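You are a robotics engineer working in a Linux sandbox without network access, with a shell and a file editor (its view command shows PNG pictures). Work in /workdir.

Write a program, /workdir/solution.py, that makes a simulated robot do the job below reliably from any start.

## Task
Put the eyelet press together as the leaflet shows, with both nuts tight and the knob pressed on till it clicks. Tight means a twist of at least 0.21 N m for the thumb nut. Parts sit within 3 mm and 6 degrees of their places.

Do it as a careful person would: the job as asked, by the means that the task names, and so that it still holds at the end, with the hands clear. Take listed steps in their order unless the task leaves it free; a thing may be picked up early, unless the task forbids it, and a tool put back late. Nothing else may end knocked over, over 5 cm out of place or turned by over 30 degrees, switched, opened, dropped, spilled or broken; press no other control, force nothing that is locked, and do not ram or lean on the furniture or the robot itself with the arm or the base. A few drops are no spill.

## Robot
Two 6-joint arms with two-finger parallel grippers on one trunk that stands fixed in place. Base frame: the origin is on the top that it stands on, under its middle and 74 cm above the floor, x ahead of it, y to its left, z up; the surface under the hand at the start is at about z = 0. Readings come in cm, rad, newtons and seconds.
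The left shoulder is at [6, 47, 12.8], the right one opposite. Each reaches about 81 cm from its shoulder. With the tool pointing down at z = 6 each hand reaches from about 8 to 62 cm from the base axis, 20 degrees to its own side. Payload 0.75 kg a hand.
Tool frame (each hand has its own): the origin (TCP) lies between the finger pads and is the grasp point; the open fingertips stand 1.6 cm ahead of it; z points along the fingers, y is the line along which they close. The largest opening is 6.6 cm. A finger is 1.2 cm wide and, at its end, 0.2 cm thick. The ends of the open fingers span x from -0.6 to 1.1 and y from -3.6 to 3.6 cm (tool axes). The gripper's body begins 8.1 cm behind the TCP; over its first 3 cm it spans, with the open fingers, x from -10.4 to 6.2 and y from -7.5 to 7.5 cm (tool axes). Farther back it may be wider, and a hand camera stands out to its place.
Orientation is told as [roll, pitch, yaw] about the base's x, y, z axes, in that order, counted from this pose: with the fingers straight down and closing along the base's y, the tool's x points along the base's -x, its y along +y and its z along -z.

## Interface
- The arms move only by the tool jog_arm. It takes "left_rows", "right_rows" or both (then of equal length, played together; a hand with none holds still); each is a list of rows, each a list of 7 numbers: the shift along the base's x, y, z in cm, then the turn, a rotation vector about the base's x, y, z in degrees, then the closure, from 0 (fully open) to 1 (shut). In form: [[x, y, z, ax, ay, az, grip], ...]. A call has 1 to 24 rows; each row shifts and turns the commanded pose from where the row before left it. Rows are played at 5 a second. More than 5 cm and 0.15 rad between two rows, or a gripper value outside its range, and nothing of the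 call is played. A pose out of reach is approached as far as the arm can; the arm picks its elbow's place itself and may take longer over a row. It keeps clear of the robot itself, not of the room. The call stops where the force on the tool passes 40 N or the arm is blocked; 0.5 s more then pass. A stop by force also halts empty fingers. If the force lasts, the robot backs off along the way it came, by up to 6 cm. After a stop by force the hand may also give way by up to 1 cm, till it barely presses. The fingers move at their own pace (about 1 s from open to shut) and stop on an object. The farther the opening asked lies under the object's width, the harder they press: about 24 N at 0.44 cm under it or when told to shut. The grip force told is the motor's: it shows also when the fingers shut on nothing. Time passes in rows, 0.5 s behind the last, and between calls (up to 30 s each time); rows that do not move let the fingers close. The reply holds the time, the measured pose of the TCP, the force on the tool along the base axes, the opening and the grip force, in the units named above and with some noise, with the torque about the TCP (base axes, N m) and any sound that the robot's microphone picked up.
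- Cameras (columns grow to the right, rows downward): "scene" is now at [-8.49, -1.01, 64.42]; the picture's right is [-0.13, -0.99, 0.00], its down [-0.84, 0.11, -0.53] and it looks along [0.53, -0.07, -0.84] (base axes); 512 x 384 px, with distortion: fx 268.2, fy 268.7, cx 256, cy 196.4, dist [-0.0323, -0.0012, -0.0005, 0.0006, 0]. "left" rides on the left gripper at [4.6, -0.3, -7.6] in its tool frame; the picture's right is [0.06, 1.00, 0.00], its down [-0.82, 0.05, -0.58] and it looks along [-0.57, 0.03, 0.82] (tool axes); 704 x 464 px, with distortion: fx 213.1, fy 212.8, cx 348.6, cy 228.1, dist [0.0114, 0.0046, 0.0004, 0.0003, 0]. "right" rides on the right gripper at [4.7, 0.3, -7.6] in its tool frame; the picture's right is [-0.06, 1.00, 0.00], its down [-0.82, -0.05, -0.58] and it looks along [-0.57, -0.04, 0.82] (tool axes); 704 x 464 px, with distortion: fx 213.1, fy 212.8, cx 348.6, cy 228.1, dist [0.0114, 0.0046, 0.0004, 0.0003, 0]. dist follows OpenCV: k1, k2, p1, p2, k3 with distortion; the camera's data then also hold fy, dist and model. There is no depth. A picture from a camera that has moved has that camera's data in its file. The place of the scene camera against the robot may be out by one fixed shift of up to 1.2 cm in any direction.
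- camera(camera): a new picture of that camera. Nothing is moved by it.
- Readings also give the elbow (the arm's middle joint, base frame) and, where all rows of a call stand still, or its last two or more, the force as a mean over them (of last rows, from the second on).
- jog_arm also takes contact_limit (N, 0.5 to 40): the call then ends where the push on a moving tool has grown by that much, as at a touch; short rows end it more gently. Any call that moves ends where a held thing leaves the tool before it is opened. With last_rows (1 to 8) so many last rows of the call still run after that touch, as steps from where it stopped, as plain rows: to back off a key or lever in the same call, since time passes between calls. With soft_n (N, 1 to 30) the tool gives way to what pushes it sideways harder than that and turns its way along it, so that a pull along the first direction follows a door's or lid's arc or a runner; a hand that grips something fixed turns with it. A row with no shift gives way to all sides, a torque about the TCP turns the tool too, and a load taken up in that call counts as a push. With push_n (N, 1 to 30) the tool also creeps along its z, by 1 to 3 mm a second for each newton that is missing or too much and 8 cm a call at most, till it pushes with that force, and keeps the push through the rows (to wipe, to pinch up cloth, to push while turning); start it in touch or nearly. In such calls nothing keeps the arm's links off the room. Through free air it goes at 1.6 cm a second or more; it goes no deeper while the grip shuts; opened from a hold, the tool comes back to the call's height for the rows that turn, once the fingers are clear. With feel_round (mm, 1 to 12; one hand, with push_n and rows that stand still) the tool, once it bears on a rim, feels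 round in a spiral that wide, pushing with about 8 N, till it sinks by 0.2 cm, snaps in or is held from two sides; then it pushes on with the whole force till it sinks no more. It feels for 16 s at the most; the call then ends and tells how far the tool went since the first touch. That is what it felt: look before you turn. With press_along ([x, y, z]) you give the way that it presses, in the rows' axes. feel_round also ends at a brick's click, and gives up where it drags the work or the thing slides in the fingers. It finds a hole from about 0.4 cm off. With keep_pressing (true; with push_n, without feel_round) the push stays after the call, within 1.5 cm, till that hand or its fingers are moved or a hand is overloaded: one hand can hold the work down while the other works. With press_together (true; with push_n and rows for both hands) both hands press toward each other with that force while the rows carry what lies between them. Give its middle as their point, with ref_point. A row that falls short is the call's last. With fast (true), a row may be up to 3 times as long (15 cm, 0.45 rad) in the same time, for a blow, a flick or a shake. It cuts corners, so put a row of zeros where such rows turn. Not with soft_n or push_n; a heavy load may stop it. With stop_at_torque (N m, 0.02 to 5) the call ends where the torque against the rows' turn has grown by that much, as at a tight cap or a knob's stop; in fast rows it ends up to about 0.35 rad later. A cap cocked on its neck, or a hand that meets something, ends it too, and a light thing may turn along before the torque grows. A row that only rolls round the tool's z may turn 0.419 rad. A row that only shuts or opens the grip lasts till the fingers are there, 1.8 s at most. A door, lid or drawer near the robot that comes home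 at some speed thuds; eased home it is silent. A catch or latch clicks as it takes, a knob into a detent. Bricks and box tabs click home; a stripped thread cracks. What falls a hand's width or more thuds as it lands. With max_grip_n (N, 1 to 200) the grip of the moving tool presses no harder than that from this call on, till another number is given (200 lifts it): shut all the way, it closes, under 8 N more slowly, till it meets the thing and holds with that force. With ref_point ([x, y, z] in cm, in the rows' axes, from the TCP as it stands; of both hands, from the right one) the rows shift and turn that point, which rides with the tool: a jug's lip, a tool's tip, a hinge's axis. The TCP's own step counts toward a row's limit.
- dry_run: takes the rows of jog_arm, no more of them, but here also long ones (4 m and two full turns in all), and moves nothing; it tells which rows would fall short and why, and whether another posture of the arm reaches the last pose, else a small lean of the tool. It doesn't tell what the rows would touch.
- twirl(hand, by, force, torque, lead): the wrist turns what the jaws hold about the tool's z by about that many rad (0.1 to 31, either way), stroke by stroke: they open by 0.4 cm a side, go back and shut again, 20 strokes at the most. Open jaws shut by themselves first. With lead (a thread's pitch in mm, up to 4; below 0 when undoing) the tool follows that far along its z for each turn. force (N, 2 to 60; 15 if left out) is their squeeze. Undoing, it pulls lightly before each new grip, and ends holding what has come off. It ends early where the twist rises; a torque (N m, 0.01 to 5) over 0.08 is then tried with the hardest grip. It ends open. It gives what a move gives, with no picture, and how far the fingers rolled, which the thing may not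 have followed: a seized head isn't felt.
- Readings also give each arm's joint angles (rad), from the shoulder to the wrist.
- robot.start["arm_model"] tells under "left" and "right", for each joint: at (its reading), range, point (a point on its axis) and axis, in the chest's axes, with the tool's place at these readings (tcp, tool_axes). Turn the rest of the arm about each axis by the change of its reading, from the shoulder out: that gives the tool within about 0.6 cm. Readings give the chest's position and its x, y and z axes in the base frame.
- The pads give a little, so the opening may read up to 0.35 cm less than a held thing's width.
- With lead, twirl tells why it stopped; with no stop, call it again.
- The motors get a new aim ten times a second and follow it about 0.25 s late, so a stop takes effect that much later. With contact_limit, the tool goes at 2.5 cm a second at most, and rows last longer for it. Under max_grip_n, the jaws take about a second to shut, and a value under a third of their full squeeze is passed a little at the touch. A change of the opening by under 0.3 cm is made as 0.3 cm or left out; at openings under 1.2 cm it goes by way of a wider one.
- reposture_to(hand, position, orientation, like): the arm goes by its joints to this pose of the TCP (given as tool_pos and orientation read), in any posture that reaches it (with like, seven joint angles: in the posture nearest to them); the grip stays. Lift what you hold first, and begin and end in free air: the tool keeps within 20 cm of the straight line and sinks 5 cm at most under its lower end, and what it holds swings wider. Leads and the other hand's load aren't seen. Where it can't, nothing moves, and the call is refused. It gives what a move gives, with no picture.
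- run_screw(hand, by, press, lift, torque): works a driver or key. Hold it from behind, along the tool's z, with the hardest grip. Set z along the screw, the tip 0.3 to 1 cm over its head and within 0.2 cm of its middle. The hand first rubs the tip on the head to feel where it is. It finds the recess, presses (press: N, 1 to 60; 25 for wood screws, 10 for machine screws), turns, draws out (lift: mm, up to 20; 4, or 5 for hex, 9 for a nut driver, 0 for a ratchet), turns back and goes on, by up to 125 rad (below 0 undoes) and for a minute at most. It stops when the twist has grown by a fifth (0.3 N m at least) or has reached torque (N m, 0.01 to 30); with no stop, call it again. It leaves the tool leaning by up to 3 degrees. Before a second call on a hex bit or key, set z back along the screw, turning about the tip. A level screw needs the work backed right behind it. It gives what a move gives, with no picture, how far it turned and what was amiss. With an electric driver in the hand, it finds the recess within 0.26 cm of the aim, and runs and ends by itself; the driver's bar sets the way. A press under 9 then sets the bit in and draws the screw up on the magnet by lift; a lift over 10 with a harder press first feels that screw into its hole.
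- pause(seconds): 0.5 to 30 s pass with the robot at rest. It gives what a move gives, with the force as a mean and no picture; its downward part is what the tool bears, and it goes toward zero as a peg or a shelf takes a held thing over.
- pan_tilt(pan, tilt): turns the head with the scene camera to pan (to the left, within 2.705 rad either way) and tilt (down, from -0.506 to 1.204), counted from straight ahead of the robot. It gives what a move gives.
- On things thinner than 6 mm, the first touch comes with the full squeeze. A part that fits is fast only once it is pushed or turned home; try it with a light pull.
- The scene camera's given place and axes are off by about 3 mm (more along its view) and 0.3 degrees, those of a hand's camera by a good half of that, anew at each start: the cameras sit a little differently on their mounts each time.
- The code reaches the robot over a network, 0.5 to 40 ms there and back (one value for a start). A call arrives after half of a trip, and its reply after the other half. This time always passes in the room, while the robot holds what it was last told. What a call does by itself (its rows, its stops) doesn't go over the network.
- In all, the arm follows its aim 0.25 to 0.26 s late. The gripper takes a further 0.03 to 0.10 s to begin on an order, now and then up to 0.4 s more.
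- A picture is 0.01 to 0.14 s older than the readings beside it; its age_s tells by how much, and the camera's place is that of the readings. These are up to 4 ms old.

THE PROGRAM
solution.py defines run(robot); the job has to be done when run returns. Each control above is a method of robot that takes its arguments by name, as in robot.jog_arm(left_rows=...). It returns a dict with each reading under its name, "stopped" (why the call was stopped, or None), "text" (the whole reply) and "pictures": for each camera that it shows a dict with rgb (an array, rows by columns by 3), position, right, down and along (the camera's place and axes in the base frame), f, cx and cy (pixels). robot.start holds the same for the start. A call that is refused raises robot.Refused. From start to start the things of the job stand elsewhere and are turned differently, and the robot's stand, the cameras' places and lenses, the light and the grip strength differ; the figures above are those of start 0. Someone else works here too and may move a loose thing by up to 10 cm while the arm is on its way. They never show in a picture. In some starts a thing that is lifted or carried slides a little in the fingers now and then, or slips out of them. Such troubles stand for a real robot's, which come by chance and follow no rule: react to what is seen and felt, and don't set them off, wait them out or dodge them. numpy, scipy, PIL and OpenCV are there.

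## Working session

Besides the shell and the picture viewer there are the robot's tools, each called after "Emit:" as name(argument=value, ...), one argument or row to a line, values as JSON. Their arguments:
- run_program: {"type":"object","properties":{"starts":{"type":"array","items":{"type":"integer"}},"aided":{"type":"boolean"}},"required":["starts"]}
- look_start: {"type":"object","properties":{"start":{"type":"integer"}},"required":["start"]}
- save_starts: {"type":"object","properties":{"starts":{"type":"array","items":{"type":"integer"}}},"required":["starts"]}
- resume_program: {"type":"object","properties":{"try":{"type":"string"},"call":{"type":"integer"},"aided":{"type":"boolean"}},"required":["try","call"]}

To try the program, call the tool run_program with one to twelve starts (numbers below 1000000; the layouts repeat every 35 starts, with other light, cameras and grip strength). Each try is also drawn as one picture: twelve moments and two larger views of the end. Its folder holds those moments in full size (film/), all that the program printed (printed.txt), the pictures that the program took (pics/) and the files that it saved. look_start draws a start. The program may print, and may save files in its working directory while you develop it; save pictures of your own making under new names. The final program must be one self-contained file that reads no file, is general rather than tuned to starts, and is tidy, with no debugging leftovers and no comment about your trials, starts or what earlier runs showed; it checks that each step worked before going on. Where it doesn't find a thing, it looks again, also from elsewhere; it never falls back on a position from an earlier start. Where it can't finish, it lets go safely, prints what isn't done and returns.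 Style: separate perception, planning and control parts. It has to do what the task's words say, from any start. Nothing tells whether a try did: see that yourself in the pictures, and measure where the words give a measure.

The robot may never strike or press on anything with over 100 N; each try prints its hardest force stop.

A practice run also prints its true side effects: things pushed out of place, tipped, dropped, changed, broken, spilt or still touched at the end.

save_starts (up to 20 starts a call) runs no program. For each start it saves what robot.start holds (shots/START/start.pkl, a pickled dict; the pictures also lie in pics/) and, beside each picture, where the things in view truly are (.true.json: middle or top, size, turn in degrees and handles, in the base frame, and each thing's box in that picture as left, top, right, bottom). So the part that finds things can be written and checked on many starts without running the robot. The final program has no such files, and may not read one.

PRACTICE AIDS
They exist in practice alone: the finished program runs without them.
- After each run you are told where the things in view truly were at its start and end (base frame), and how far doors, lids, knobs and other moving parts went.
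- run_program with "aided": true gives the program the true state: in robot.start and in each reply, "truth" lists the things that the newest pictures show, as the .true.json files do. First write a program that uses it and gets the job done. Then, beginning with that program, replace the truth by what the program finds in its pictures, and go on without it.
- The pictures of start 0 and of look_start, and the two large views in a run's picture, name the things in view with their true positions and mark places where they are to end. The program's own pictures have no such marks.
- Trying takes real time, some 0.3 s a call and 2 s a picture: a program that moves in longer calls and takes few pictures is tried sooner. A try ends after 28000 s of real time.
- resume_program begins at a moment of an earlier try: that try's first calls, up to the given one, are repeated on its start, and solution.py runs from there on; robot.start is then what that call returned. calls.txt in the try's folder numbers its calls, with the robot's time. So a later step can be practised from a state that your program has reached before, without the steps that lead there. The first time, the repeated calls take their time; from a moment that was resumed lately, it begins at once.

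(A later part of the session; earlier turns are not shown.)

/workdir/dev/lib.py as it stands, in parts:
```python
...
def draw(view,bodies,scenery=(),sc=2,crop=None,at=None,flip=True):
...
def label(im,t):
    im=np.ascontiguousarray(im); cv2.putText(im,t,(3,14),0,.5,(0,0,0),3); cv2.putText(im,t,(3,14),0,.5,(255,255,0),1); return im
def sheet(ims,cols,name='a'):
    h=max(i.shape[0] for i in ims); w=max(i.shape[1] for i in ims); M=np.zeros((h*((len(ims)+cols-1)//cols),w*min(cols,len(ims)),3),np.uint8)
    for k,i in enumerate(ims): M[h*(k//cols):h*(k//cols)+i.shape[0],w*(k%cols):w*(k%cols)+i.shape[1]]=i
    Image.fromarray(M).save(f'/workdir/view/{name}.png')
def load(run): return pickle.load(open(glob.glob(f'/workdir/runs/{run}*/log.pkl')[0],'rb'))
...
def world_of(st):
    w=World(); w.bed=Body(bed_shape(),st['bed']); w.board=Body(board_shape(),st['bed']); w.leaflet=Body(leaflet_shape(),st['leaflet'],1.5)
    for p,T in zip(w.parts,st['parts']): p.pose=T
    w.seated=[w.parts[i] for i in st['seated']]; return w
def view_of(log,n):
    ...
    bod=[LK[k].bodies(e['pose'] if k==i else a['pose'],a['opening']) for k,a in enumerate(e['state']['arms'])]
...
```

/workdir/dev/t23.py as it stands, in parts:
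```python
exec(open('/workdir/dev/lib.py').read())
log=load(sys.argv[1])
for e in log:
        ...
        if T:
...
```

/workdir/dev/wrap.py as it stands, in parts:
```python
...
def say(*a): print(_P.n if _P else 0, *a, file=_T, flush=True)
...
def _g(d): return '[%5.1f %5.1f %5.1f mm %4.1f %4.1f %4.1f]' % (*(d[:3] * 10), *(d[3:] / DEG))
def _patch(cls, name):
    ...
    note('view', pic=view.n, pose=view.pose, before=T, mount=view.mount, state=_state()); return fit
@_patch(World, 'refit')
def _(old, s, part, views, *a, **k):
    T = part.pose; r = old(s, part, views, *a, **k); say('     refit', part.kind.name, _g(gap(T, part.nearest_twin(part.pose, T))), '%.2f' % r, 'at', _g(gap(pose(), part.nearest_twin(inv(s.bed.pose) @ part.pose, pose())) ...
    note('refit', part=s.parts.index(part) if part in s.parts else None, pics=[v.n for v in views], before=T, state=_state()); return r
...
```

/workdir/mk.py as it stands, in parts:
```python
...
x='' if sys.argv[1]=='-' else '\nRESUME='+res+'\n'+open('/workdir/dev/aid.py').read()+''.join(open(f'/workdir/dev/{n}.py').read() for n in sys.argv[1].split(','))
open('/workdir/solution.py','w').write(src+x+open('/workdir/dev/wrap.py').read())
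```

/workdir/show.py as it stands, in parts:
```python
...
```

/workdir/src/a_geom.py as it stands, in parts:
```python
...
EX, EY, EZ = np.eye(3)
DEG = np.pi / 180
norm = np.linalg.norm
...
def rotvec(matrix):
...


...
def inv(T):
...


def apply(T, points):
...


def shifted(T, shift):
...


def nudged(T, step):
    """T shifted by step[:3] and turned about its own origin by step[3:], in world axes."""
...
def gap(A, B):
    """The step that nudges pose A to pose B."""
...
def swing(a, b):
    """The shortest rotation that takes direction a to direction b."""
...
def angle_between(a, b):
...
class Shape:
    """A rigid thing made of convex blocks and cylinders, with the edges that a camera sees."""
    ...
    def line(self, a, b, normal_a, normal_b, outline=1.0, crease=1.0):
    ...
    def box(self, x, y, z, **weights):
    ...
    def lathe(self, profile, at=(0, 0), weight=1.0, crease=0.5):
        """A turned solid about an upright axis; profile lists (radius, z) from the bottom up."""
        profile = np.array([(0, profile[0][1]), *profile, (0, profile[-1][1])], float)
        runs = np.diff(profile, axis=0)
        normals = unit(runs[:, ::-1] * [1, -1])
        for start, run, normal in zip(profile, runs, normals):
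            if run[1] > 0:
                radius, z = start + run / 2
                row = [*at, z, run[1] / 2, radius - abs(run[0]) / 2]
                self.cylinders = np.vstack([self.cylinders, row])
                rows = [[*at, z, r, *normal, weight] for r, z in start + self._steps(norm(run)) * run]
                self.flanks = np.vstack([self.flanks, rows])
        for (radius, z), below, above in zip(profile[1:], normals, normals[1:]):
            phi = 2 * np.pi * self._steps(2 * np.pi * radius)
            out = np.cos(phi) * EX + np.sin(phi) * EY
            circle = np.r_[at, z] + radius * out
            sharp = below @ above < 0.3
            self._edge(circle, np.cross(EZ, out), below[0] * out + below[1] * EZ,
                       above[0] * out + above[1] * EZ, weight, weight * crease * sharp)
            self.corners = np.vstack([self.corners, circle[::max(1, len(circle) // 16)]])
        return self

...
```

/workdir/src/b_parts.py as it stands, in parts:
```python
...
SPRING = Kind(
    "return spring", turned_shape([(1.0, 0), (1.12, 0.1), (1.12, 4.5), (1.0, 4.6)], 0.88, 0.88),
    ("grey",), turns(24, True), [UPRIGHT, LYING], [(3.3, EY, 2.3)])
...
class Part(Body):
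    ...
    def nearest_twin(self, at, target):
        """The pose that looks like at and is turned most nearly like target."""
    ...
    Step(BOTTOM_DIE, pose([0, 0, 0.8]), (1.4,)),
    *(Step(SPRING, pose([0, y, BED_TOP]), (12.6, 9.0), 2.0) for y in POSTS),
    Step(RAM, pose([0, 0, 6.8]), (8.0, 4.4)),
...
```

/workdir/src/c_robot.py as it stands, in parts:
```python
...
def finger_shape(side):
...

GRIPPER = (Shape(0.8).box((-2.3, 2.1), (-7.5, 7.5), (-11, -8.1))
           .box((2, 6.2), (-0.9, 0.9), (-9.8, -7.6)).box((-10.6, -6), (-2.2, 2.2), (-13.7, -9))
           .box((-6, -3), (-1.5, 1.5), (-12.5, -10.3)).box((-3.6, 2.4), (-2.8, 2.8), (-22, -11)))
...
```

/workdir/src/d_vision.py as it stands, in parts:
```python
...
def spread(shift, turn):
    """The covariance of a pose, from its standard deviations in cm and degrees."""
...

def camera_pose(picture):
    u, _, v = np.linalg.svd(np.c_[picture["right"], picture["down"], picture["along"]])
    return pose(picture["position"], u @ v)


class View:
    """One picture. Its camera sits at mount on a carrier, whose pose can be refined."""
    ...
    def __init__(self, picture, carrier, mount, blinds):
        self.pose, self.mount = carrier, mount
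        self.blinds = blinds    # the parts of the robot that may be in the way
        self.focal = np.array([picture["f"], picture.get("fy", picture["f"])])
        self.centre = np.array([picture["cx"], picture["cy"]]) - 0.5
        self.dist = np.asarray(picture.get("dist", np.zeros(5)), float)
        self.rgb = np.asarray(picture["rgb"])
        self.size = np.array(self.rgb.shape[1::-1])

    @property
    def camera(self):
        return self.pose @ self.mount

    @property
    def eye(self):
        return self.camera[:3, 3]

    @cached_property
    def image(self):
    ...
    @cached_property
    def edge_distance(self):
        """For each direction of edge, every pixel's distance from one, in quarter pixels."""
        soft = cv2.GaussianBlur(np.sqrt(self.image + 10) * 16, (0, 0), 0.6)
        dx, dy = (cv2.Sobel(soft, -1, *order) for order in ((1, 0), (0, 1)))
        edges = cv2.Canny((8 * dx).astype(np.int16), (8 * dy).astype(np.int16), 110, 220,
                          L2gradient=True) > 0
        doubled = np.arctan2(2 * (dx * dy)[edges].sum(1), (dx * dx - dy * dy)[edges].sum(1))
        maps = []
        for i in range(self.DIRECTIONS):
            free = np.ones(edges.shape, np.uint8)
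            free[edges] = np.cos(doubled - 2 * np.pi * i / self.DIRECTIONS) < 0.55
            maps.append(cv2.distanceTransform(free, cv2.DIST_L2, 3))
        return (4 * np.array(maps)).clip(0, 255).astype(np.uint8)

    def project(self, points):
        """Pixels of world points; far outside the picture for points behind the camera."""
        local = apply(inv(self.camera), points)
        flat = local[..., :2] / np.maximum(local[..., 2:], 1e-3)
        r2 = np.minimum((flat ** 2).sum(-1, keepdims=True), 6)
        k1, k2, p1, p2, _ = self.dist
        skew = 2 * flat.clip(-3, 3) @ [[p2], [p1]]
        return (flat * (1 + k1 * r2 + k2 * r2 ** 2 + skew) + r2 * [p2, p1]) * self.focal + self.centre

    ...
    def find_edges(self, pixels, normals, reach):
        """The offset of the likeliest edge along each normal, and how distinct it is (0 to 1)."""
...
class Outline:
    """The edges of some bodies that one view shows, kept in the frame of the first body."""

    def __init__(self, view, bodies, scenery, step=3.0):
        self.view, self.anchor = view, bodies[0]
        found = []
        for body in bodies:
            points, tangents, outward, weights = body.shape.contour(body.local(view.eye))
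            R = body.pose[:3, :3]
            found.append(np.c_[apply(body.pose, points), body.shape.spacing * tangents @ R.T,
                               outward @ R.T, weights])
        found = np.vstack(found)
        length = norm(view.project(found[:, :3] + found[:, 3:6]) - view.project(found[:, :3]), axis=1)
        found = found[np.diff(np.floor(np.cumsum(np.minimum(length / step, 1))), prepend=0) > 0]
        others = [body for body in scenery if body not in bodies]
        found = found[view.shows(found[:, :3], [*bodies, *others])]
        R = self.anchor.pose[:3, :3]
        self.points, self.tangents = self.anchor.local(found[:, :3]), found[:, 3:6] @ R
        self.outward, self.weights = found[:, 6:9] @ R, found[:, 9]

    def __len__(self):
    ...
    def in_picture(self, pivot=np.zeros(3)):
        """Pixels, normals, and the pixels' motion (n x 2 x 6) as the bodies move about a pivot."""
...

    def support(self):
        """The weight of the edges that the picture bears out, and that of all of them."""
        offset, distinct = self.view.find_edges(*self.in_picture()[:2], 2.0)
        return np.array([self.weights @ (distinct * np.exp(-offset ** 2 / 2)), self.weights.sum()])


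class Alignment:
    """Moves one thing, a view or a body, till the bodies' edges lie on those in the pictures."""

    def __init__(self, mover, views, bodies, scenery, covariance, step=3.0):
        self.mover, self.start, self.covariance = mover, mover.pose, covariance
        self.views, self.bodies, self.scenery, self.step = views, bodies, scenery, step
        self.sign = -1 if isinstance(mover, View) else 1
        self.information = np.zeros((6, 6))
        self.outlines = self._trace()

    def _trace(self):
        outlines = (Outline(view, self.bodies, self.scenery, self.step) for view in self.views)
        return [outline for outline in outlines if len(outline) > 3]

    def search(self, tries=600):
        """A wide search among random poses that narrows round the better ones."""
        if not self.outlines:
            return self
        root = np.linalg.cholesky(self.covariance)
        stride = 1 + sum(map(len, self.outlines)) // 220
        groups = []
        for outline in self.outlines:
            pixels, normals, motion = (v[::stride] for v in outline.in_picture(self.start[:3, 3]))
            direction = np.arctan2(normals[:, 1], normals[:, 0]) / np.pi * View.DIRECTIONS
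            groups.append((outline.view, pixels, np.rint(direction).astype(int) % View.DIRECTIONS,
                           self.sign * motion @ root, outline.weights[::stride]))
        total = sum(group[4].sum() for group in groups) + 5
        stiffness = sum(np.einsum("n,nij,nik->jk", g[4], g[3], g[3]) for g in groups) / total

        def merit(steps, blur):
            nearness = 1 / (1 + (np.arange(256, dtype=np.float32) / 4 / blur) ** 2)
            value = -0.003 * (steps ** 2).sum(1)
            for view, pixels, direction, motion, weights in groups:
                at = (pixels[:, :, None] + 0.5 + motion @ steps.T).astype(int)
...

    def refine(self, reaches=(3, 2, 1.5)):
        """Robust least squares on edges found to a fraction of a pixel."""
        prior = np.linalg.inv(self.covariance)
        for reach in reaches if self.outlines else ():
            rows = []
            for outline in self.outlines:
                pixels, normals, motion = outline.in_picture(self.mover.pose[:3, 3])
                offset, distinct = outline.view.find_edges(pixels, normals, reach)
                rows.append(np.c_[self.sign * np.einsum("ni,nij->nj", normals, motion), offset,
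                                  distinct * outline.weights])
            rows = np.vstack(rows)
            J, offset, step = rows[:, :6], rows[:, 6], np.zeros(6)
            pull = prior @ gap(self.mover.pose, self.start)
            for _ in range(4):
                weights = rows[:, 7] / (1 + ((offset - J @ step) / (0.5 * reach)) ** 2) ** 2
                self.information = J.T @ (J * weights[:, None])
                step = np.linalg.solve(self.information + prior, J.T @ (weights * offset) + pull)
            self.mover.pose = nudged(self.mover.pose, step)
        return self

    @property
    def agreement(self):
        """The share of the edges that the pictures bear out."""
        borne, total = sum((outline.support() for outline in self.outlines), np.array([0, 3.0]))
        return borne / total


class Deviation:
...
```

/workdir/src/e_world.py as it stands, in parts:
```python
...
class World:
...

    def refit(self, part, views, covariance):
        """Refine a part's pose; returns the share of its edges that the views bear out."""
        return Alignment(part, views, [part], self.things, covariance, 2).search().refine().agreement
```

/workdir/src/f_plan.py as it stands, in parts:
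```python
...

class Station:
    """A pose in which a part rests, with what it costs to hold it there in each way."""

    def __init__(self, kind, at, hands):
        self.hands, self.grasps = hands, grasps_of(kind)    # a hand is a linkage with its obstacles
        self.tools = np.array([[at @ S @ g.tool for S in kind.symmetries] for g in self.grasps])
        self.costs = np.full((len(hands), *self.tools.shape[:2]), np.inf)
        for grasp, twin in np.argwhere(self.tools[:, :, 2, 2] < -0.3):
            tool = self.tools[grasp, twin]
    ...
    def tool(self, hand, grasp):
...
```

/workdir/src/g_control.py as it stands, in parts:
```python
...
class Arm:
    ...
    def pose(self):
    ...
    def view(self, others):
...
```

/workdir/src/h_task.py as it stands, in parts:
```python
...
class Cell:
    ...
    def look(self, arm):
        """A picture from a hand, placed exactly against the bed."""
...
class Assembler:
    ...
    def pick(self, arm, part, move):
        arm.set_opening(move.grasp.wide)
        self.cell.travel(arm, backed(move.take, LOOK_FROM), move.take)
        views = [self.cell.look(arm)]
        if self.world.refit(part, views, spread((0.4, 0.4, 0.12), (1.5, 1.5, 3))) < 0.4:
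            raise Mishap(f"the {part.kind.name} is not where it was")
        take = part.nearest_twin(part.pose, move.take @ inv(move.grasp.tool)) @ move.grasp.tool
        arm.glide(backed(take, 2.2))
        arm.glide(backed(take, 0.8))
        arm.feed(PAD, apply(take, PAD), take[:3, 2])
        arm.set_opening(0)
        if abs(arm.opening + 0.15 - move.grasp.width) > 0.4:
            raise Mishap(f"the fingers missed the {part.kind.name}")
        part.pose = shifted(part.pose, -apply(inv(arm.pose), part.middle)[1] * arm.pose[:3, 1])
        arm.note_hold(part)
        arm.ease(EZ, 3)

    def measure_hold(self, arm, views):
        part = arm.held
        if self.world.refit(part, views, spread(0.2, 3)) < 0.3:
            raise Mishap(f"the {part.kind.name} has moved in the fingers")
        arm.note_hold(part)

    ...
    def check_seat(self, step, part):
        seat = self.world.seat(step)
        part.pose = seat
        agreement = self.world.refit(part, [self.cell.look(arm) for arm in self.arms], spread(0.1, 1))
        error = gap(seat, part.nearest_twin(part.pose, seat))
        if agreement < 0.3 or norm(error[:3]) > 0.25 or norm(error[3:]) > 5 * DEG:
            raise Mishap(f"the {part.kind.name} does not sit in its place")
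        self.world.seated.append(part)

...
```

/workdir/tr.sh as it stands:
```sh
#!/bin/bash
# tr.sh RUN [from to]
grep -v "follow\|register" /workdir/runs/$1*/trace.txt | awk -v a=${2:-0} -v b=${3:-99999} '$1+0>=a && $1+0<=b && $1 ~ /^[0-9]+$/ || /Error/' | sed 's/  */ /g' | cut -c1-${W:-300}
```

View /workdir/start0/pics/000_scene.png

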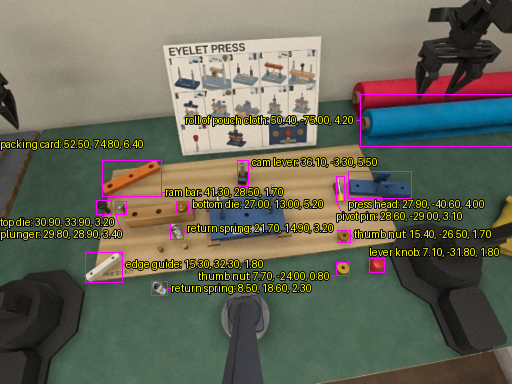

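```bash
cd /workdir && ./tr.sh 022 && python3 dev/t23.py 022 && ls view pics | head -50; cat shots/0/pics/000_scene.true.json | head -c 1500
```

```text
14 STEP 0 edge guide real 17
14 plan L 0.5 | [15.4 32.1 3.1] lean 0 az 0 q5 -4 | [27.8 -3.2 5.3] lean 0 az 0 q5 23 Seat 0.3s
15 opening left 3.00 -> 3.01
17 refit edge guide [ 0.1 0.5 0.0 mm 0.4 -0.1 -0.4] 0.97 at [-86.9 353.5 0.0 mm 0.3 -0.2 35.6] [17]
22 feed -3,9,72 0,-3,50 -0,-2,20 12,-21,-1 | turned [-0.1 -0.1 -0.1]
23 opening left 0.00 -> 1.30
25 feed 0,0,-45 -2,5,-25 5,-5,8 | turned [1.1 0.6 0. ]
30 refit edge guide [ 0.5 0.0 0.1 mm -0.2 -1.5 0.1] 0.88 at [ 37.8 3.1 55.2 mm -0.0 -1.5 -0.3] [29, 30]
33 refit edge guide [ -0.3 -0.0 0.1 mm -0.0 1.1 0.0] 0.88 at [ 37.7 0.5 42.5 mm 0.1 0.7 -0.2] [32, 33]
39 feed -3,5,115 7,-5,103 3,7,60 -3,-8,48 -2,-7,47 7,1,10 4,-1,1 | turned [-0.4 0.1 0.5]
42 feed 4,-1,91 5,-4,79 7,-4,10 6,-4,8 | turned [-0. -0.1 0. ]
43 opening left 2.10 -> 2.11
46 feed -1,-0,-45 -2,-3,-24 -2,-3,-8 -2,-2,-7 | turned [ 0.2 0.1 -0.2]
49 refit edge guide [ 0.3 -0.6 0.3 mm 0.0 -0.0 0.4] 0.90 at [ 38.3 -0.6 22.3 mm 0.0 -0.0 0.4] [48, 49]
49 STEP 1 bottom die real 58
49 plan L 0.5 | [27.1 12.8 7. ] lean 0 az 0 q5 2 | [24.1 -3.2 5.2] lean 0 az 0 q5 -10 Seat 0.6s
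50 opening left 4.40 -> 4.39
52 refit bottom die [ 0.5 -0.7 -2.0 mm -1.0 0.5 -0.0] 0.85 at [ 30.5 159.3 24.0 mm -1.0 0.5 -0.0] [52]
57 feed 7,0,87 1,10,47 -16,-8,12 -19,-8,-5 | turned [0.5 0.6 0.2]
58 opening left 0.00 -> 2.68
60 feed 0,0,-45 -6,12,-37 -3,-2,-2 | turned [ 0.5 0.4 -0. ]
64 refit bottom die [ 1.0 0.5 0.7 mm 2.9 -2.4 0.0] 0.70 at [ 0.4 0.5 38.9 mm 2.6 -2.8 0.0] [63, 64]
67 refit bottom die [ -0.0 0.9 0.5 mm 2.0 0.5 0.0] 0.67 at [ 0.2 1.7 27.9 mm 2.3 0.3 0.0] [66, 67]
70 refit bottom die [ -0.0 0.4 0.2 mm 0.9 -0.1 -0.0] 0.70 at [ -0.6 0.2 26.5 mm 1.1 0.0 0.0] [69, 70]
73 refit bottom die [ -0.2 0.1 0.3 mm -0.3 0.7 0.0] 0.69 at [ -0.0 -0.3 26.8 mm 0.1 0.9 0.0] [72, 73]
81 feed -0,-3,88 2,5,55 1,4,27 2,2,26 3,2,25 4,3,24 5,3,23 4,4,23 7,3,-16 | turned [-1.2 -0.6 0.8]
84 feed 7,3,84 9,7,54 6,4,7 7,3,8 | turned [ 0.1 0.1 -0.4]
85 opening left 3.50 -> 3.47
87 feed -2,-4,-45 -5,7,-23 -1,-8,13 | turned [ 0.3 0.2 -0. ]
90 refit bottom die [ 0.5 0.3 -0.1 mm -0.0 0.3 0.0] 0.85 at [ 0.5 0.3 7.9 mm -0.0 0.3 0.0] [89, 90]
90 STEP 2 return spring real 104
90 plan L 0.0 | [21.6 14.9 5.1] lean 20 az -27 q5 -61 | [24. 3.3 7.3] lean 20 az -75 q5 11 Seat 2.4s
91 opening left 3.90 -> 3.89
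93 refit return spring [ 2.3 -1.3 -1.3 mm -2.3 -3.5 0.0] 0.77 at [-20.7 177.6 -1.3 mm -2.3 -3.5 0.0] [93]
99 feed -15,6,87 3,-4,62 6,-18,51 9,-3,28 0,2,3 | turned [ 0.8 -0.2 0.6]
100 opening left 0.00 -> 2.11
102 feed 0,0,-45 7,-0,-26 13,-6,-5 | turned [ 0. 0. -0.3]
108 refit return spring [ 0.2 -0.1 -1.2 mm 0.6 -0.8 0.0] 0.60 at [ -1.1 61.5 167.6 mm -0.2 -0.4 0.0] [107, 108]
111 refit return spring [ 0.5 -2.5 -0.6 mm -4.1 0.2 -0.0] 0.59 at [ 0.0 59.8 155.7 mm -4.0 0.2 0.0] [110, 111]
114 refit return spring [ 0.1 -0.3 -0.7 mm 0.1 0.5 -0.0] 0.59 at [ 0.1 61.8 154.9 mm 0.1 0.5 -0.0] [113, 114]
118 feed 1,-2,109 0,1,88 1,2,53 1,-2,35 4,-4,7 | turned [-0.2 -0. 0.1]
125 feed 4,-4,247 6,-9,196 4,-10,141 4,-11,95 4,-12,63 5,-11,30 4,-10,13 5,-10,1 | turned [0.1 0. 0.1]
127 refit return spring [ -1.0 3.8 4.7 mm -1.4 0.4 0.0] 0.67 at [ -0.5 64.6 124.8 mm -1.5 0.8 0.0] [126, 127]
130 refit return spring [ 0.1 0.2 0.5 mm 1.8 0.2 -0.0] 0.70 at [ -0.3 63.6 120.5 mm 1.7 0.3 0.0] [129, 130]
133 refit return spring [ 0.2 -1.7 -0.6 mm -2.5 -1.6 -0.0] 0.65 at [ -0.1 61.0 118.6 mm -2.2 -1.7 -0.0] [132, 133]
136 refit return spring [ -0.1 0.3 0.8 mm -0.5 1.3 -0.0] 0.70 at [ -0.8 63.4 120.4 mm -0.6 1.0 -0.0] [135, 136]
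147 feed -8,14,124 -1,7,94 7,-7,71 4,-7,61 4,-7,59 5,-9,58 5,-12,56 3,-12,42 1,-6,40 2,-3,29 2,-3,26 3,-6,15 | turned [-0.1 0.1 0.4]
176 feed 3,-6,875 1,-3,852 0,-2,819 2,-3,804 3,0,760 2,3,746 2,3,699 2,5,696 -0,8,625 2,12,618 2,10,584 -0,14,581 2,16,520 2,13,495 1,18,479 4,14,409 1,18,379 1,17,334 1,18,311 -0,17,266 -1,19,248 4,13,205 2,19,175 0,15,129 1,16,123 1,6,121 3,6,122 4,1,120 3,7,122 4,1,120 | turned [-0.4 -0.3 1. ]
176 !! MISHAP the return spring stuck 1.2 cm short
176 Traceback (most recent call last):
176 END real 225 s, in calls 215 s
17 edge guide [0.  0.4 0. ] tilt 0.4 true 0
30 edge guide [0.6 0.1 0.2] tilt 1.5 true 0
33 edge guide [-0.1 -0.5  0.5] tilt 0.7 true 1
49 edge guide [0.3 0.4 0.3] tilt 0.1 true 0
52 bottom die [ 0.6 -0.4 -2. ] tilt 1.1 true 0
64 bottom die [ 0.5 -0.3 -1.1] tilt 3.8 true 1
67 bottom die [ 0.3 -1.  -1.1] tilt 2.3 true 2
70 bottom die [ 0.4 -0.2 -0.5] tilt 1.1 true 4
73 bottom die [ 0.3 -0.3 -0.2] tilt 0.9 true 5
90 bottom die [ 0.6  0.3 -0.1] tilt 0.3 true 0
93 return spring [ 0.9 -0.4 -1.4] tilt 4.2 true 0
108 return spring [-0.2 -1.4 -2.4] tilt 0.5 true 4
111 return spring [ 0.1 -2.5 -3.3] tilt 4.0 true 4
114 return spring [ 1.3 -2.1 -4.1] tilt 0.5 true 8
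127 return spring [-0.2  2.3  0.8] tilt 1.7 true 8
130 return spring [-0.1  2.   1.5] tilt 1.7 true 9
133 return spring [0.3 1.  0.5] tilt 2.8 true 7
136 return spring [0.6 1.7 1.4] tilt 1.1 true 10
[[ -1.67   0.19  -7.28]
 [-13.2   -3.33  -4.4 ]]
[-0.4, 5.9, 15.8]
pics:

view:
a.png
b.png
sheet0.png
sheet1.png
sheet2.png
sheet3.png
sheet4.png
sheet5.png
{"time_s": 0.0, "things": [{"name": "bottom die", "centre": [27.0, 13.0, 5.2], "size": [2.8, 2.8, 3.4], "yaw": -90.0, "tilt": 0, "foot_top_z": [3.5, 6.9], "box": [176, 201, 188, 213]}, {"name": "edge guide", "centre": [15.3, 32.3, 1.8], "size": [8.4, 1.4, 1.8], "yaw": -54.0, "tilt": 0, "foot_top_z": [0.9, 2.7], "box": [85, 252, 122, 282]}, {"name": "return spring", "centre": [21.7, 14.9, 3.2], "size": [2.3, 2.3, 4.6], "yaw": 108.0, "tilt": 0, "foot_top_z": [0.9, 5.5], "box": [170, 223, 183, 239]}, {"name": "return spring", "centre": [8.5, 18.6, 2.3], "size": [2.3, 2.3, 4.6], "yaw": 45.0, "tilt": 0, "foot_top_z": [0.0, 4.6], "box": [151, 281, 167, 295]}, {"name": "ram bar", "centre": [41.3, 28.5, 1.7], "size": [16.4, 3.2, 1.6], "yaw": -64.0, "tilt": 0, "foot_top_z": [0.9, 2.5], "box": [102, 160, 161, 196]}, {"name": "top die", "centre": [30.9, 33.9, 3.2], "size": [2.4, 2.4, 4.6], "yaw": 144.0, "tilt": 0, "foot_top_z": [0.9, 5.5], "box": [96, 200, 111, 214]}, {"name": "press head", "centre": [27.9, -40.6, 4.0], "size": [16.4, 4.2, 6.2], "yaw": 79.0, "tilt": 0, "foot_top_z": [0.9, 7.1], "box": [348, 171, 411, 198]}, {"name": "plunger", "centre": [29.8, 28.9, 3.4], "size": [2.1, 2.1, 5.0], "yaw": 144.0, "tilt": 0, "foot_top_z": [0.9, 5.9], "box": [115, 201, 126, 214]}, {"name": "cam lever", "centre": [36.1, -3.3, 5.5], "size": [4.0, 2.5, 9.2], "yaw": 162.0, "tilt": 0, "foot_top_z": [0.9, 10.1], "box": [237, 160, 248, 186]},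 {"name": "pivot pin", "centre": [28.6, -29.0, 3.1], "siz
```

```bash
cd /workdir && python3 show.py 022 64 108 136 -z1.3
```

```text
(no output)
```

View /workdir/view/a.png

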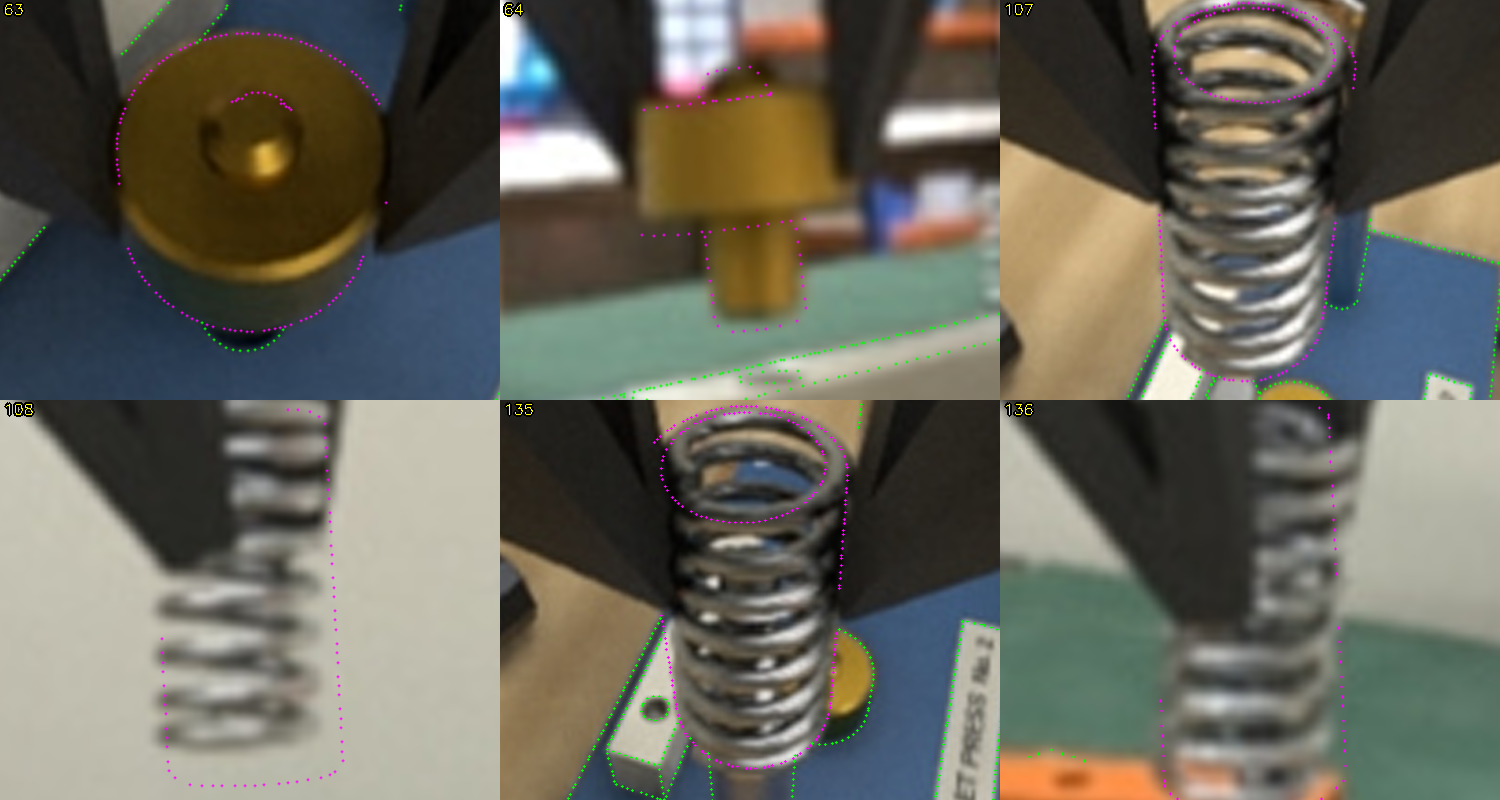

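```bash
cd /workdir && cat > dev/t24.py <<'EOF'
exec(open('/workdir/dev/lib.py').read())
log=load('022'); ims=[]
import copy
def unstriped(view,part):
    a,b=view.project(apply(part.pose,part.shape.middle+np.array([-.4*EZ,.4*EZ])))
    r=int(norm(b-a)/2)+2; k=np.zeros((2*r+1,2*r+1),np.uint8); d=np.rint((b-a)/2).astype(int)
    cv2.line(k,tuple(map(int,r-d)),tuple(map(int,r+d)),1)
    g=cv2.cvtColor(view.rgb,cv2.COLOR_RGB2GRAY)
    hi,lo=(cv2.morphologyEx(g,op,k) for op in (cv2.MORPH_CLOSE,cv2.MORPH_OPEN))
    v=copy.copy(view); v.__dict__.pop('image',0); v.__dict__.pop('edge_distance',0)
    d=cv2.subtract(hi,lo).astype(float); d=d/(hi+20.); v.rgb=np.dstack([(255*np.tanh(d*3)).astype(np.uint8)]*3); return v
for n in (93,108,114,127,136):
    e=[e for e in log if e.get('tag')=='refit' and e['n']==n][-1]; w=world_of(e['state']); p=w.parts[e['part']]
    for k in e['pics']:
        v=view_of(log,k); sc=min(6,130/(213*p.shape.radius/norm(v.eye-p.middle)))
        for u in (v,unstriped(v,p)): ims.append(label(draw(u,[],[],sc,(230,300),p.middle),str(k)))
sheet(ims,6)
EOF
python3 dev/t24.py
```

```text
(no output)
```

View /workdir/view/a.png

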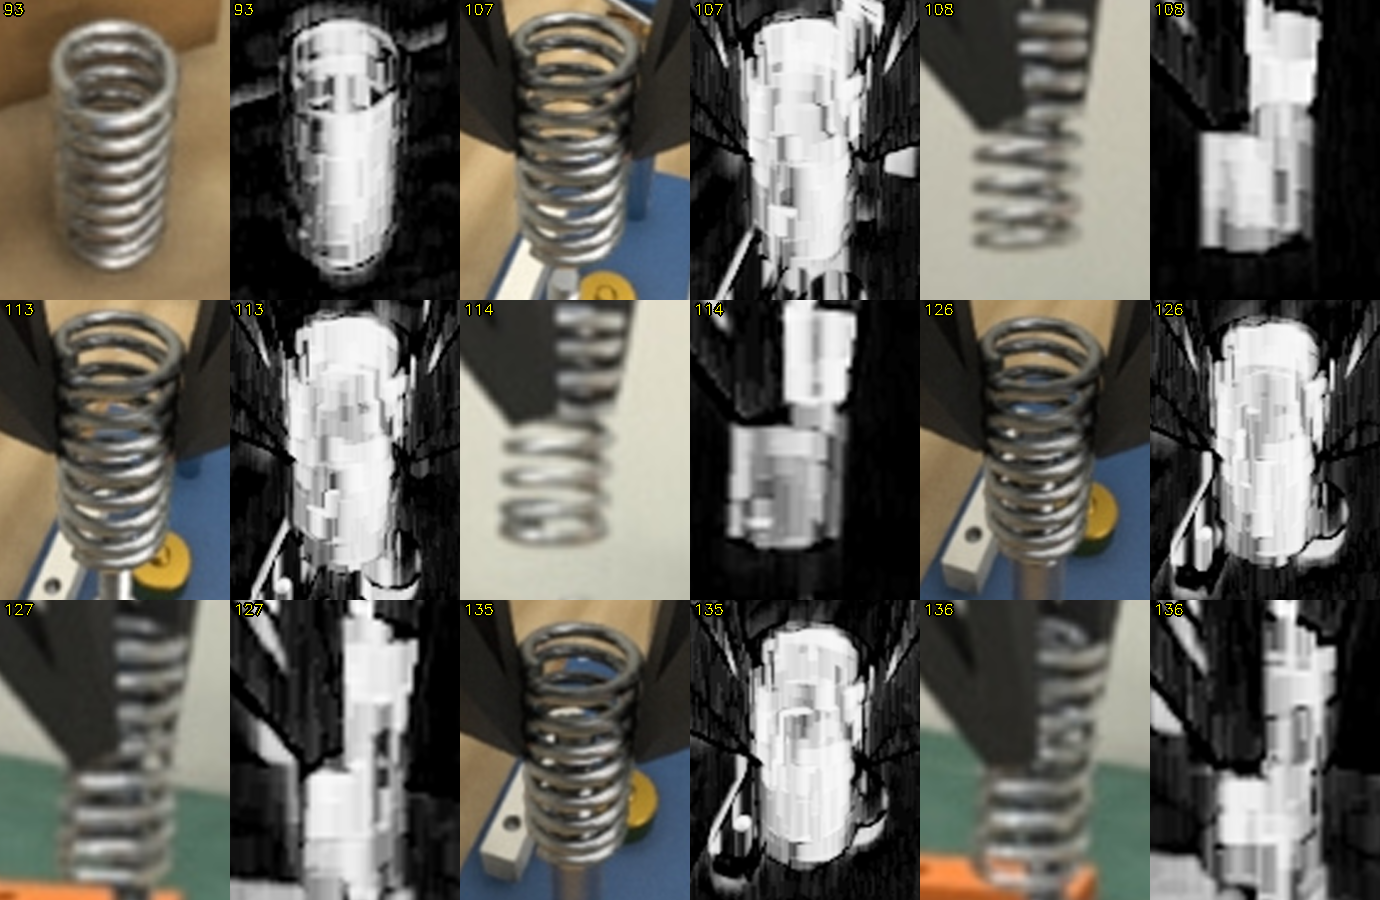

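```bash
cd /workdir && python3 - <<'EOF'
import re
p='src/d_vision.py'; s=open(p).read()
old=s[s.index("    def refine(self, reaches"):s.index("    @property\n    def agreement")]
new='''    def refine(self, reaches=(3, 2, 1.5)):
        """Robust least squares on edges found to a fraction of a pixel.

        In each view the bodies may look a little stouter or slimmer than they are.
        """
        count = len(self.outlines)
        prior = np.eye(6 + count) / self.STOUTNESS ** 2
        prior[:6, :6] = np.linalg.inv(self.covariance)
        for reach in reaches if self.outlines else ():
            rows = []
            for outline, own in zip(self.outlines, np.eye(count)):
                pixels, normals, motion = outline.in_picture(self.mover.pose[:3, 3])
                offset, distinct = outline.view.find_edges(pixels, normals, reach)
                across = np.einsum("ni,nij->nj", normals, motion)
                rows.append(np.c_[self.sign * across, np.outer(outline.sides(across), own), offset,
                                  distinct * outline.weights / self.NOISE ** 2])
            rows = np.vstack(rows)
            J, offset, step = rows[:, :-2], rows[:, -2], np.zeros(6 + count)
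            pull = prior[:, :6] @ gap(self.mover.pose, self.start)
            for _ in range(4):
                weights = rows[:, -1] / (1 + ((offset - J @ step) / (0.5 * reach)) ** 2) ** 2
                information = J.T @ (J * weights[:, None])
                step = np.linalg.solve(information + prior, J.T @ (weights * offset) + pull)
            self.mover.pose, self.information = nudged(self.mover.pose, step[:6]), information[:6, :6]
        return self

'''
s=s.replace(old,new)
s=s.replace('''till the bodies' edges lie on those in the pictures."""

''','''till the bodies' edges lie on those in the pictures."""

    NOISE, STOUTNESS = 0.5, 0.5     # pixels

''')
s=s.replace('''        self.outward, self.weights = found[:, 6:9] @ R, found[:, 9]
''','''        self.outward = found[:, 6:9] @ R
        self.weights = found[:, 9] / (1 + found[:, 9].sum() / self.MOST_WEIGHT)
''')
s=s.replace('''kept in the frame of the first body."""

''','''kept in the frame of the first body."""

    MOST_WEIGHT = 60    # keeps a near view from drowning a far one

''')
s=s.replace('''    def support(self):''','''    def sides(self, across):
        """Whether each normal points out of the bodies (1), into them (-1), or along a face (0)."""
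        return np.sign((across[:, :3] @ self.anchor.pose[:3, :3] * self.outward).sum(1))

    def support(self):''')
s=s.replace('''        stride = 1 + sum(map(len, self.outlines)) // 220
        groups = []
        for outline in self.outlines:
''','''        groups = []
        for outline in self.outlines:
            stride = 1 + len(outline) * len(self.outlines) // 220
''')
s=s.replace("self.sign * motion @ root, outline.weights[::stride]))","self.sign * motion @ root, stride * outline.weights[::stride]))")
s=s.replace('''    def project(self, points):''','''    def stripes(self, body):
        """A copy of the view that is bright where stripes run across the body's axis."""
        a, b = self.project(body.middle + np.outer([-0.4, 0.4], body.pose[:3, 2]))
        half = np.rint((b - a).clip(-40, 40) / 2).astype(int)
        size = np.abs(half).max() + 1
        kernel = np.zeros((2 * size + 1,) * 2, np.uint8)
        cv2.line(kernel, (size - half).tolist(), (size + half).tolist(), 1)
        grey = self.rgb.mean(2, dtype=np.float32)
        light, dark = (cv2.morphologyEx(grey, way, kernel) for way in (cv2.MORPH_CLOSE, cv2.MORPH_OPEN))
        depth = cv2.GaussianBlur(80 * np.tanh(3 * (light - dark) / (light + 20)), (0, 0), 0.8)
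        return View({**self.picture, "rgb": np.dstack([depth] * 3)}, self.pose, self.mount, self.blinds)

    def project(self, points):''')
s=s.replace("        self.pose, self.mount = carrier, mount\n","        self.picture, self.pose, self.mount = picture, carrier, mount\n")
open(p,'w').write(s)
EOF
cat > dev/t25.py <<'EOF'
exec(open('/workdir/dev/lib.py').read())
log=load(sys.argv[1])
for e in log:
    if e['call']=='camera': th=e['r'].get('truth',[])
    if e.get('tag')=='refit':
        w=world_of(e['state']); p=w.parts[e['part']]; T=[t for t in th if t['name']==p.kind.name]
        if not T: continue
        t=min(T,key=lambda t:norm(t['centre']-p.middle)); V=[view_of(log,k) for k in e['pics']]; out=[]
        for VV in [V]+([[v.stripes(p) for v in V],V+[v.stripes(p) for v in V]] if p.kind is SPRING else []):
            p.pose=e['before']; a=Alignment(p,VV,[p],w.things,spread(.2,3),2).search().refine()
            out.append('%s %.1f (%.2f)'%(((p.middle-t['centre'])*10).round(1),angle_between(p.pose[:3,2],EZ)/DEG,a.agreement))
        print(e['n'],p.kind.name,'true',t['tilt'],' | '.join(out))
EOF
python3 dev/t25.py 022
```

```text
17 edge guide true 0 [ 0.   0.3 -0.3] 0.1 (0.92)
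30 edge guide true 0 [0.6 0.1 0.2] 1.5 (0.83)
33 edge guide true 1 [-0.1 -0.5  0.6] 0.4 (0.83)
49 edge guide true 0 [0.3 0.4 0.3] 0.1 (0.85)
52 bottom die true 0 [ 0.  -0.3  0.7] 0.8 (0.75)
64 bottom die true 1 [ 0.3 -0.  -0.4] 3.6 (0.75)
67 bottom die true 2 [ 0.  -0.6  0.1] 1.1 (0.70)
70 bottom die true 4 [ 1.  -1.7 -3.6] 2.2 (0.46)
73 bottom die true 5 [-0.  -0.   0.8] 1.1 (0.70)
90 bottom die true 0 [0.7 0.3 0.3] 0.6 (0.77)
93 return spring true 0 [ 0.1 -0.1 -0.9] 3.6 (0.73) | [-1.3  0.8  2.3] 3.8 (0.38) | [-0.6  0.2  0.4] 1.9 (0.52)
108 return spring true 4 [-0.3 -0.7 -0. ] 2.1 (0.55) | [0.3 0.7 0.7] 2.2 (0.44) | [-0.6  0.7  1.1] 1.1 (0.52)
111 return spring true 4 [-0.7 -0.3 -1.3] 0.5 (0.54) | [0.  0.4 1.1] 3.3 (0.51) | [-0.9  0.9  1.1] 0.9 (0.57)
114 return spring true 8 [0.6 1.4 0.8] 1.8 (0.61) | [0.3 2.2 1.1] 1.1 (0.49) | [0.1 2.2 0.9] 0.8 (0.55)
127 return spring true 8 [-0.5  2.8  0.9] 2.3 (0.64) | [-1.5 -0.2 -1.2] 5.1 (0.54) | [-0.6  1.  -1. ] 3.9 (0.55)
130 return spring true 9 [-0.2  1.4 -0. ] 3.6 (0.65) | [-0.9  3.5  2.5] 2.2 (0.45) | [-0.2  1.3  0.7] 4.2 (0.57)
133 return spring true 7 [0.4 2.2 1.9] 0.4 (0.68) | [-0.6 -0.5 -1.8] 4.5 (0.55) | [0.3 1.  0.2] 1.1 (0.57)
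136 return spring true 10 [0.5 1.5 0.4] 4.0 (0.65) | [ 0.5  1.  -0.2] 2.0 (0.47) | [ 0.4  1.3 -0. ] 3.8 (0.56)
```

```bash
cd /workdir && cat > dev/t26.py <<'EOF'
exec(open('/workdir/dev/lib.py').read())
log=load(sys.argv[1]); ims=[]
for e in log:
    if e['call']=='camera': th=e['r'].get('truth',[])
    if e.get('tag')=='refit' and str(e['n']) in sys.argv[2:]:
        w=world_of(e['state']); p=w.parts[e['part']]; T=[t for t in th if t['name']==p.kind.name]
        t=min(T,key=lambda t:norm(t['centre']-p.middle)); V=[view_of(log,k) for k in e['pics']]; out=[]
        p.pose=e['before']; a=Alignment(p,V,[p],w.things,spread(.2,3),2).search().refine(); print(e['n'],t, p.pose[:3,2]/DEG, (inv(V[0].pose)@p.pose)[:3,2]/DEG, np.sqrt(np.diag(np.linalg.inv(a.information+np.linalg.inv(a.covariance))))/np.r_[.1,.1,.1,DEG,DEG,DEG])
        for v in V:
            sc=min(9,190/(213*p.shape.radius/norm(v.eye-p.middle))); ims.append(label(draw(v,[p]+v.blinds[:2]+[b for b in v.blinds[2:] if b.shape in (finger_shape(1),finger_shape(-1))],w.things,sc,(400,400),p.middle),str(v.n)))
sheet(ims,4)
EOF
python3 dev/t26.py 022 64 73 114 133
```

```text
64 {'name': 'bottom die', 'centre': [23.9, -3.0, 6.6], 'size': [2.8, 2.8, 3.4], 'yaw': -91.0, 'tilt': 1, 'foot_top_z': [4.8, 8.3]} [-3.63 -0.19 57.18] [  1.88  -2.97 -57.19] [0.3  0.31 0.16 0.89 0.77 2.89]
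73 {'name': 'bottom die', 'centre': [24.0, -3.0, 5.3], 'size': [2.8, 2.8, 3.4], 'yaw': -91.0, 'tilt': 5, 'foot_top_z': [3.5, 7.1]} [-0.89  0.59 57.29] [ -1.88  -4.95 -57.05] [0.28 0.35 0.15 0.76 0.7  2.9 ]
114 {'name': 'return spring', 'centre': [23.9, 3.4, 19.1], 'size': [2.3, 2.3, 4.6], 'yaw': 60.0, 'tilt': 8, 'foot_top_z': [16.6, 21.6]} [ 1.14 -1.4  57.27] [-17.23   1.76 -54.62] [0.13 0.18 0.14 0.29 0.25 3.  ]
133 {'name': 'return spring', 'centre': [23.9, 3.1, 15.0], 'size': [2.3, 2.3, 4.6], 'yaw': 60.0, 'tilt': 7, 'foot_top_z': [12.5, 17.5]} [ 0.21  0.28 57.29] [-15.87   2.33 -55.01] [0.14 0.17 0.14 0.29 0.24 2.94]
```

View /workdir/view/a.png

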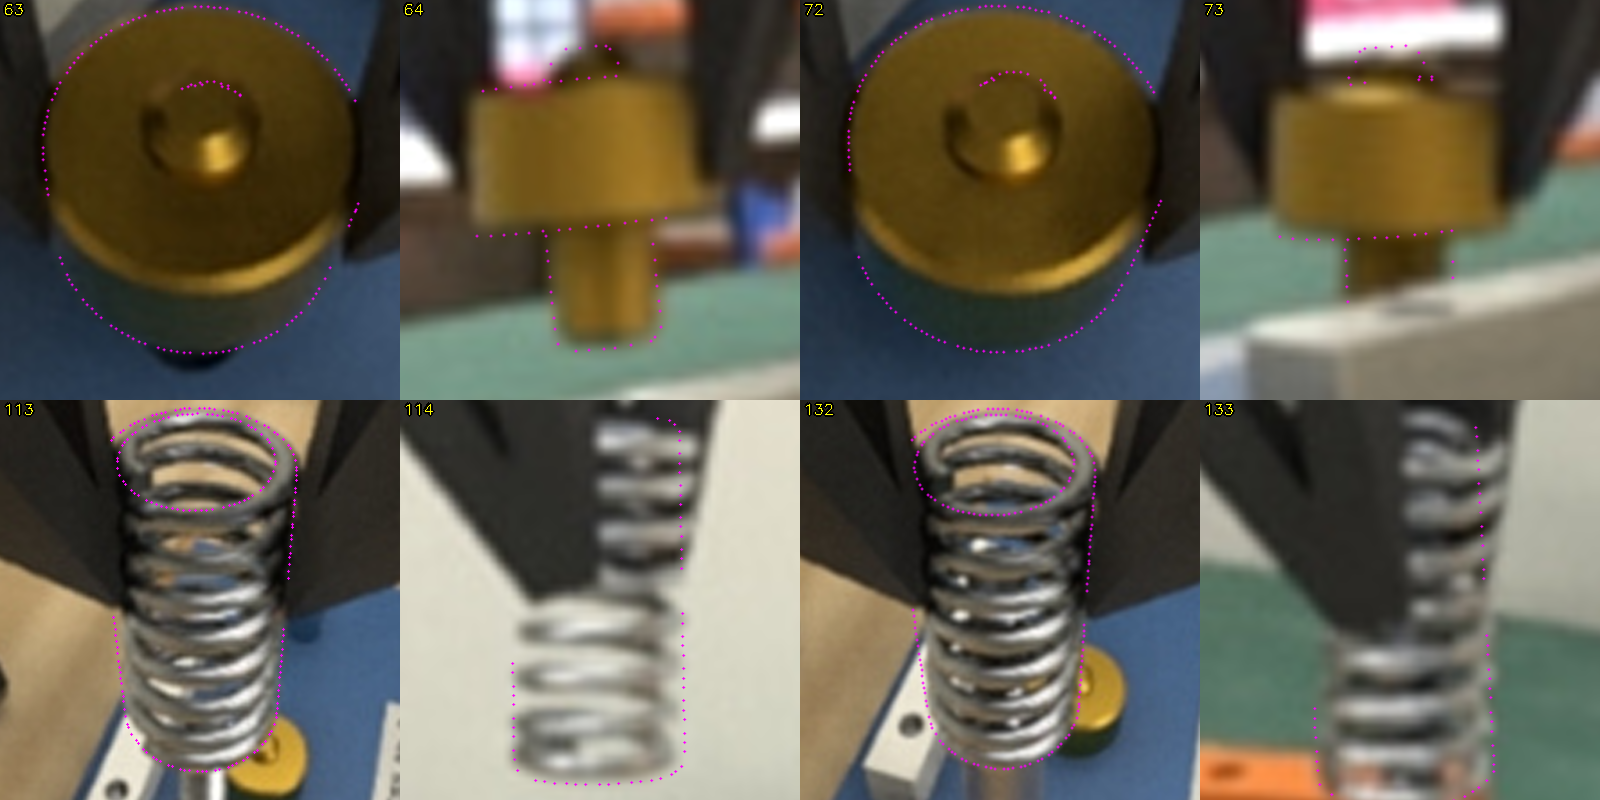

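```bash
cd /workdir && python3 - <<'EOF'
def sub(p,*pairs):
    s=open(p).read()
    for a,b in zip(pairs[::2],pairs[1::2]):
        assert s.count(a)==1,(p,a,s.count(a)); s=s.replace(a,b)
    open(p,'w').write(s)
open('dev/ed.py','w').write('''def sub(p,*pairs):
    p='/workdir/'+p; s=open(p).read()
    for a,b in zip(pairs[::2],pairs[1::2]):
        assert s.count(a)==1,(p,a,s.count(a)); s=s.replace(a,b)
    open(p,'w').write(s)
def span(p,a,b,new):
    p='/workdir/'+p; s=open(p).read(); i=s.index(a); j=s.index(b,i+1) if b else len(s); open(p,'w').write(s[:i]+new+s[j:])
''')
exec(open('dev/ed.py').read())
sub('src/a_geom.py',"sharp = below @ above < 0.3","sharp = below @ above < 0.75")
sub('src/c_robot.py','''GRIPPER = (Shape(0.8).box((-2.3, 2.1), (-7.5, 7.5), (-11, -8.1))
''','''GRIPPER = (Shape(0.8).box((-2.3, 2.1), (-7.5, 7.5), (-11, -8.1)).box((-2.3, 2.1), (-4, 4), (-9, -7.3))
''')
sub('src/d_vision.py','''def camera_pose(picture):''','''def spread_in(frame, at, shift, turn):
    """The covariance of a pose that may shift along the axes of a frame and turn about them."""
    effect = np.kron(np.eye(2), frame[:3, :3])
    effect[:3, 3:] = np.cross(frame[:3, :3].T, at[:3, 3] - frame[:3, 3]).T
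    return effect @ spread(shift, turn) @ effect.T


def camera_pose(picture):''')
span('src/e_world.py','    def refit(',None,'''    def refit(self, part, views, *guesses):
        """Fit a part from guesses, each a pose and its covariance; later ones have to be clearly better.

        Returns the share of its edges that the views bear out.
        """
        if part.kind is SPRING:
            views = views + [view.stripes(part) for view in views]
        fits = []
        for part.pose, covariance in guesses:
            fit = Alignment(part, views, [part], self.things, covariance, 2).search().refine()
            fits.append((fit.agreement - 0.07 * bool(fits), fit.agreement, part.pose))
        _, agreement, part.pose = max(fits, key=lambda fit: fit[0])
        return agreement
''')
sub('src/h_task.py',"self.world.refit(part, views, spread((0.4, 0.4, 0.12), (1.5, 1.5, 3)))","self.world.refit(part, views, (part.pose, spread((0.4, 0.4, 0.06), (0.2, 0.2, 3))))",
'''        part.pose = shifted(part.pose, -apply(inv(arm.pose), part.middle)[1] * arm.pose[:3, 1])
''','''        part.pose = squared_up(part, arm.pose, move.grasp)
''',
'''        part = arm.held
        if self.world.refit(part, views, spread(0.2, 3)) < 0.3:''','''        part, pads = arm.held, arm.pose @ pose(EZ)
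        as_taken = spread_in(pads, part.pose, (0.1, 0.07, 0.1), (0.2, 0.35, 0.2))
        slid = spread_in(pads, part.pose, (0.5, 0.08, 0.5), (0.7, 8, 0.7))
        if self.world.refit(part, views, (part.pose, as_taken), (part.pose, slid)) < 0.3:''',
"[self.cell.look(arm) for arm in self.arms], spread(0.1, 1))","[self.cell.look(arm) for arm in self.arms], (seat, spread(0.1, 0.5)))")
sub('src/f_plan.py','''class Station:''','''def squared_up(part, tool, grasp):
    """The pose in which the pads leave a part as they close on it."""
    at = part.nearest_twin(part.pose, tool @ inv(grasp.tool))
    pads = at @ grasp.tool @ pose(EZ)
    aside = (tool[:3, 3] - pads[:3, 3]) @ tool[:3, 1]
    squared = nudged(pads, np.r_[aside * tool[:3, 1], rotvec(swing(pads[:3, 1], tool[:3, 1]))])
    return squared @ inv(pads) @ at


class Station:''')
sub('src/b_parts.py',"(12.6, 9.0), 2.0)","(12.6, 9.0), 3.0)")
sub('dev/wrap.py',"@_patch(World, 'refit')","""@_patch(Alignment, 'refine')
def _(old, s, *a, **k):
    old(s, *a, **k)
    if isinstance(s.mover, Part) and _R: say('        try', _g(gap(s.start, s.mover.pose)), '%.2f' % s.agreement)
    return s
_R = []
@_patch(World, 'refit')""","T = part.pose; r = old(s, part, views, *a, **k);","T = part.pose; _R[:] = a[1:]; r = old(s, part, views, *a, **k); _R.clear();")
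EOF
sed -i 's/follow\\|register/follow\\|register\\|  try/' tr.sh; python3 mk.py x9
```

```text
(no output)
```

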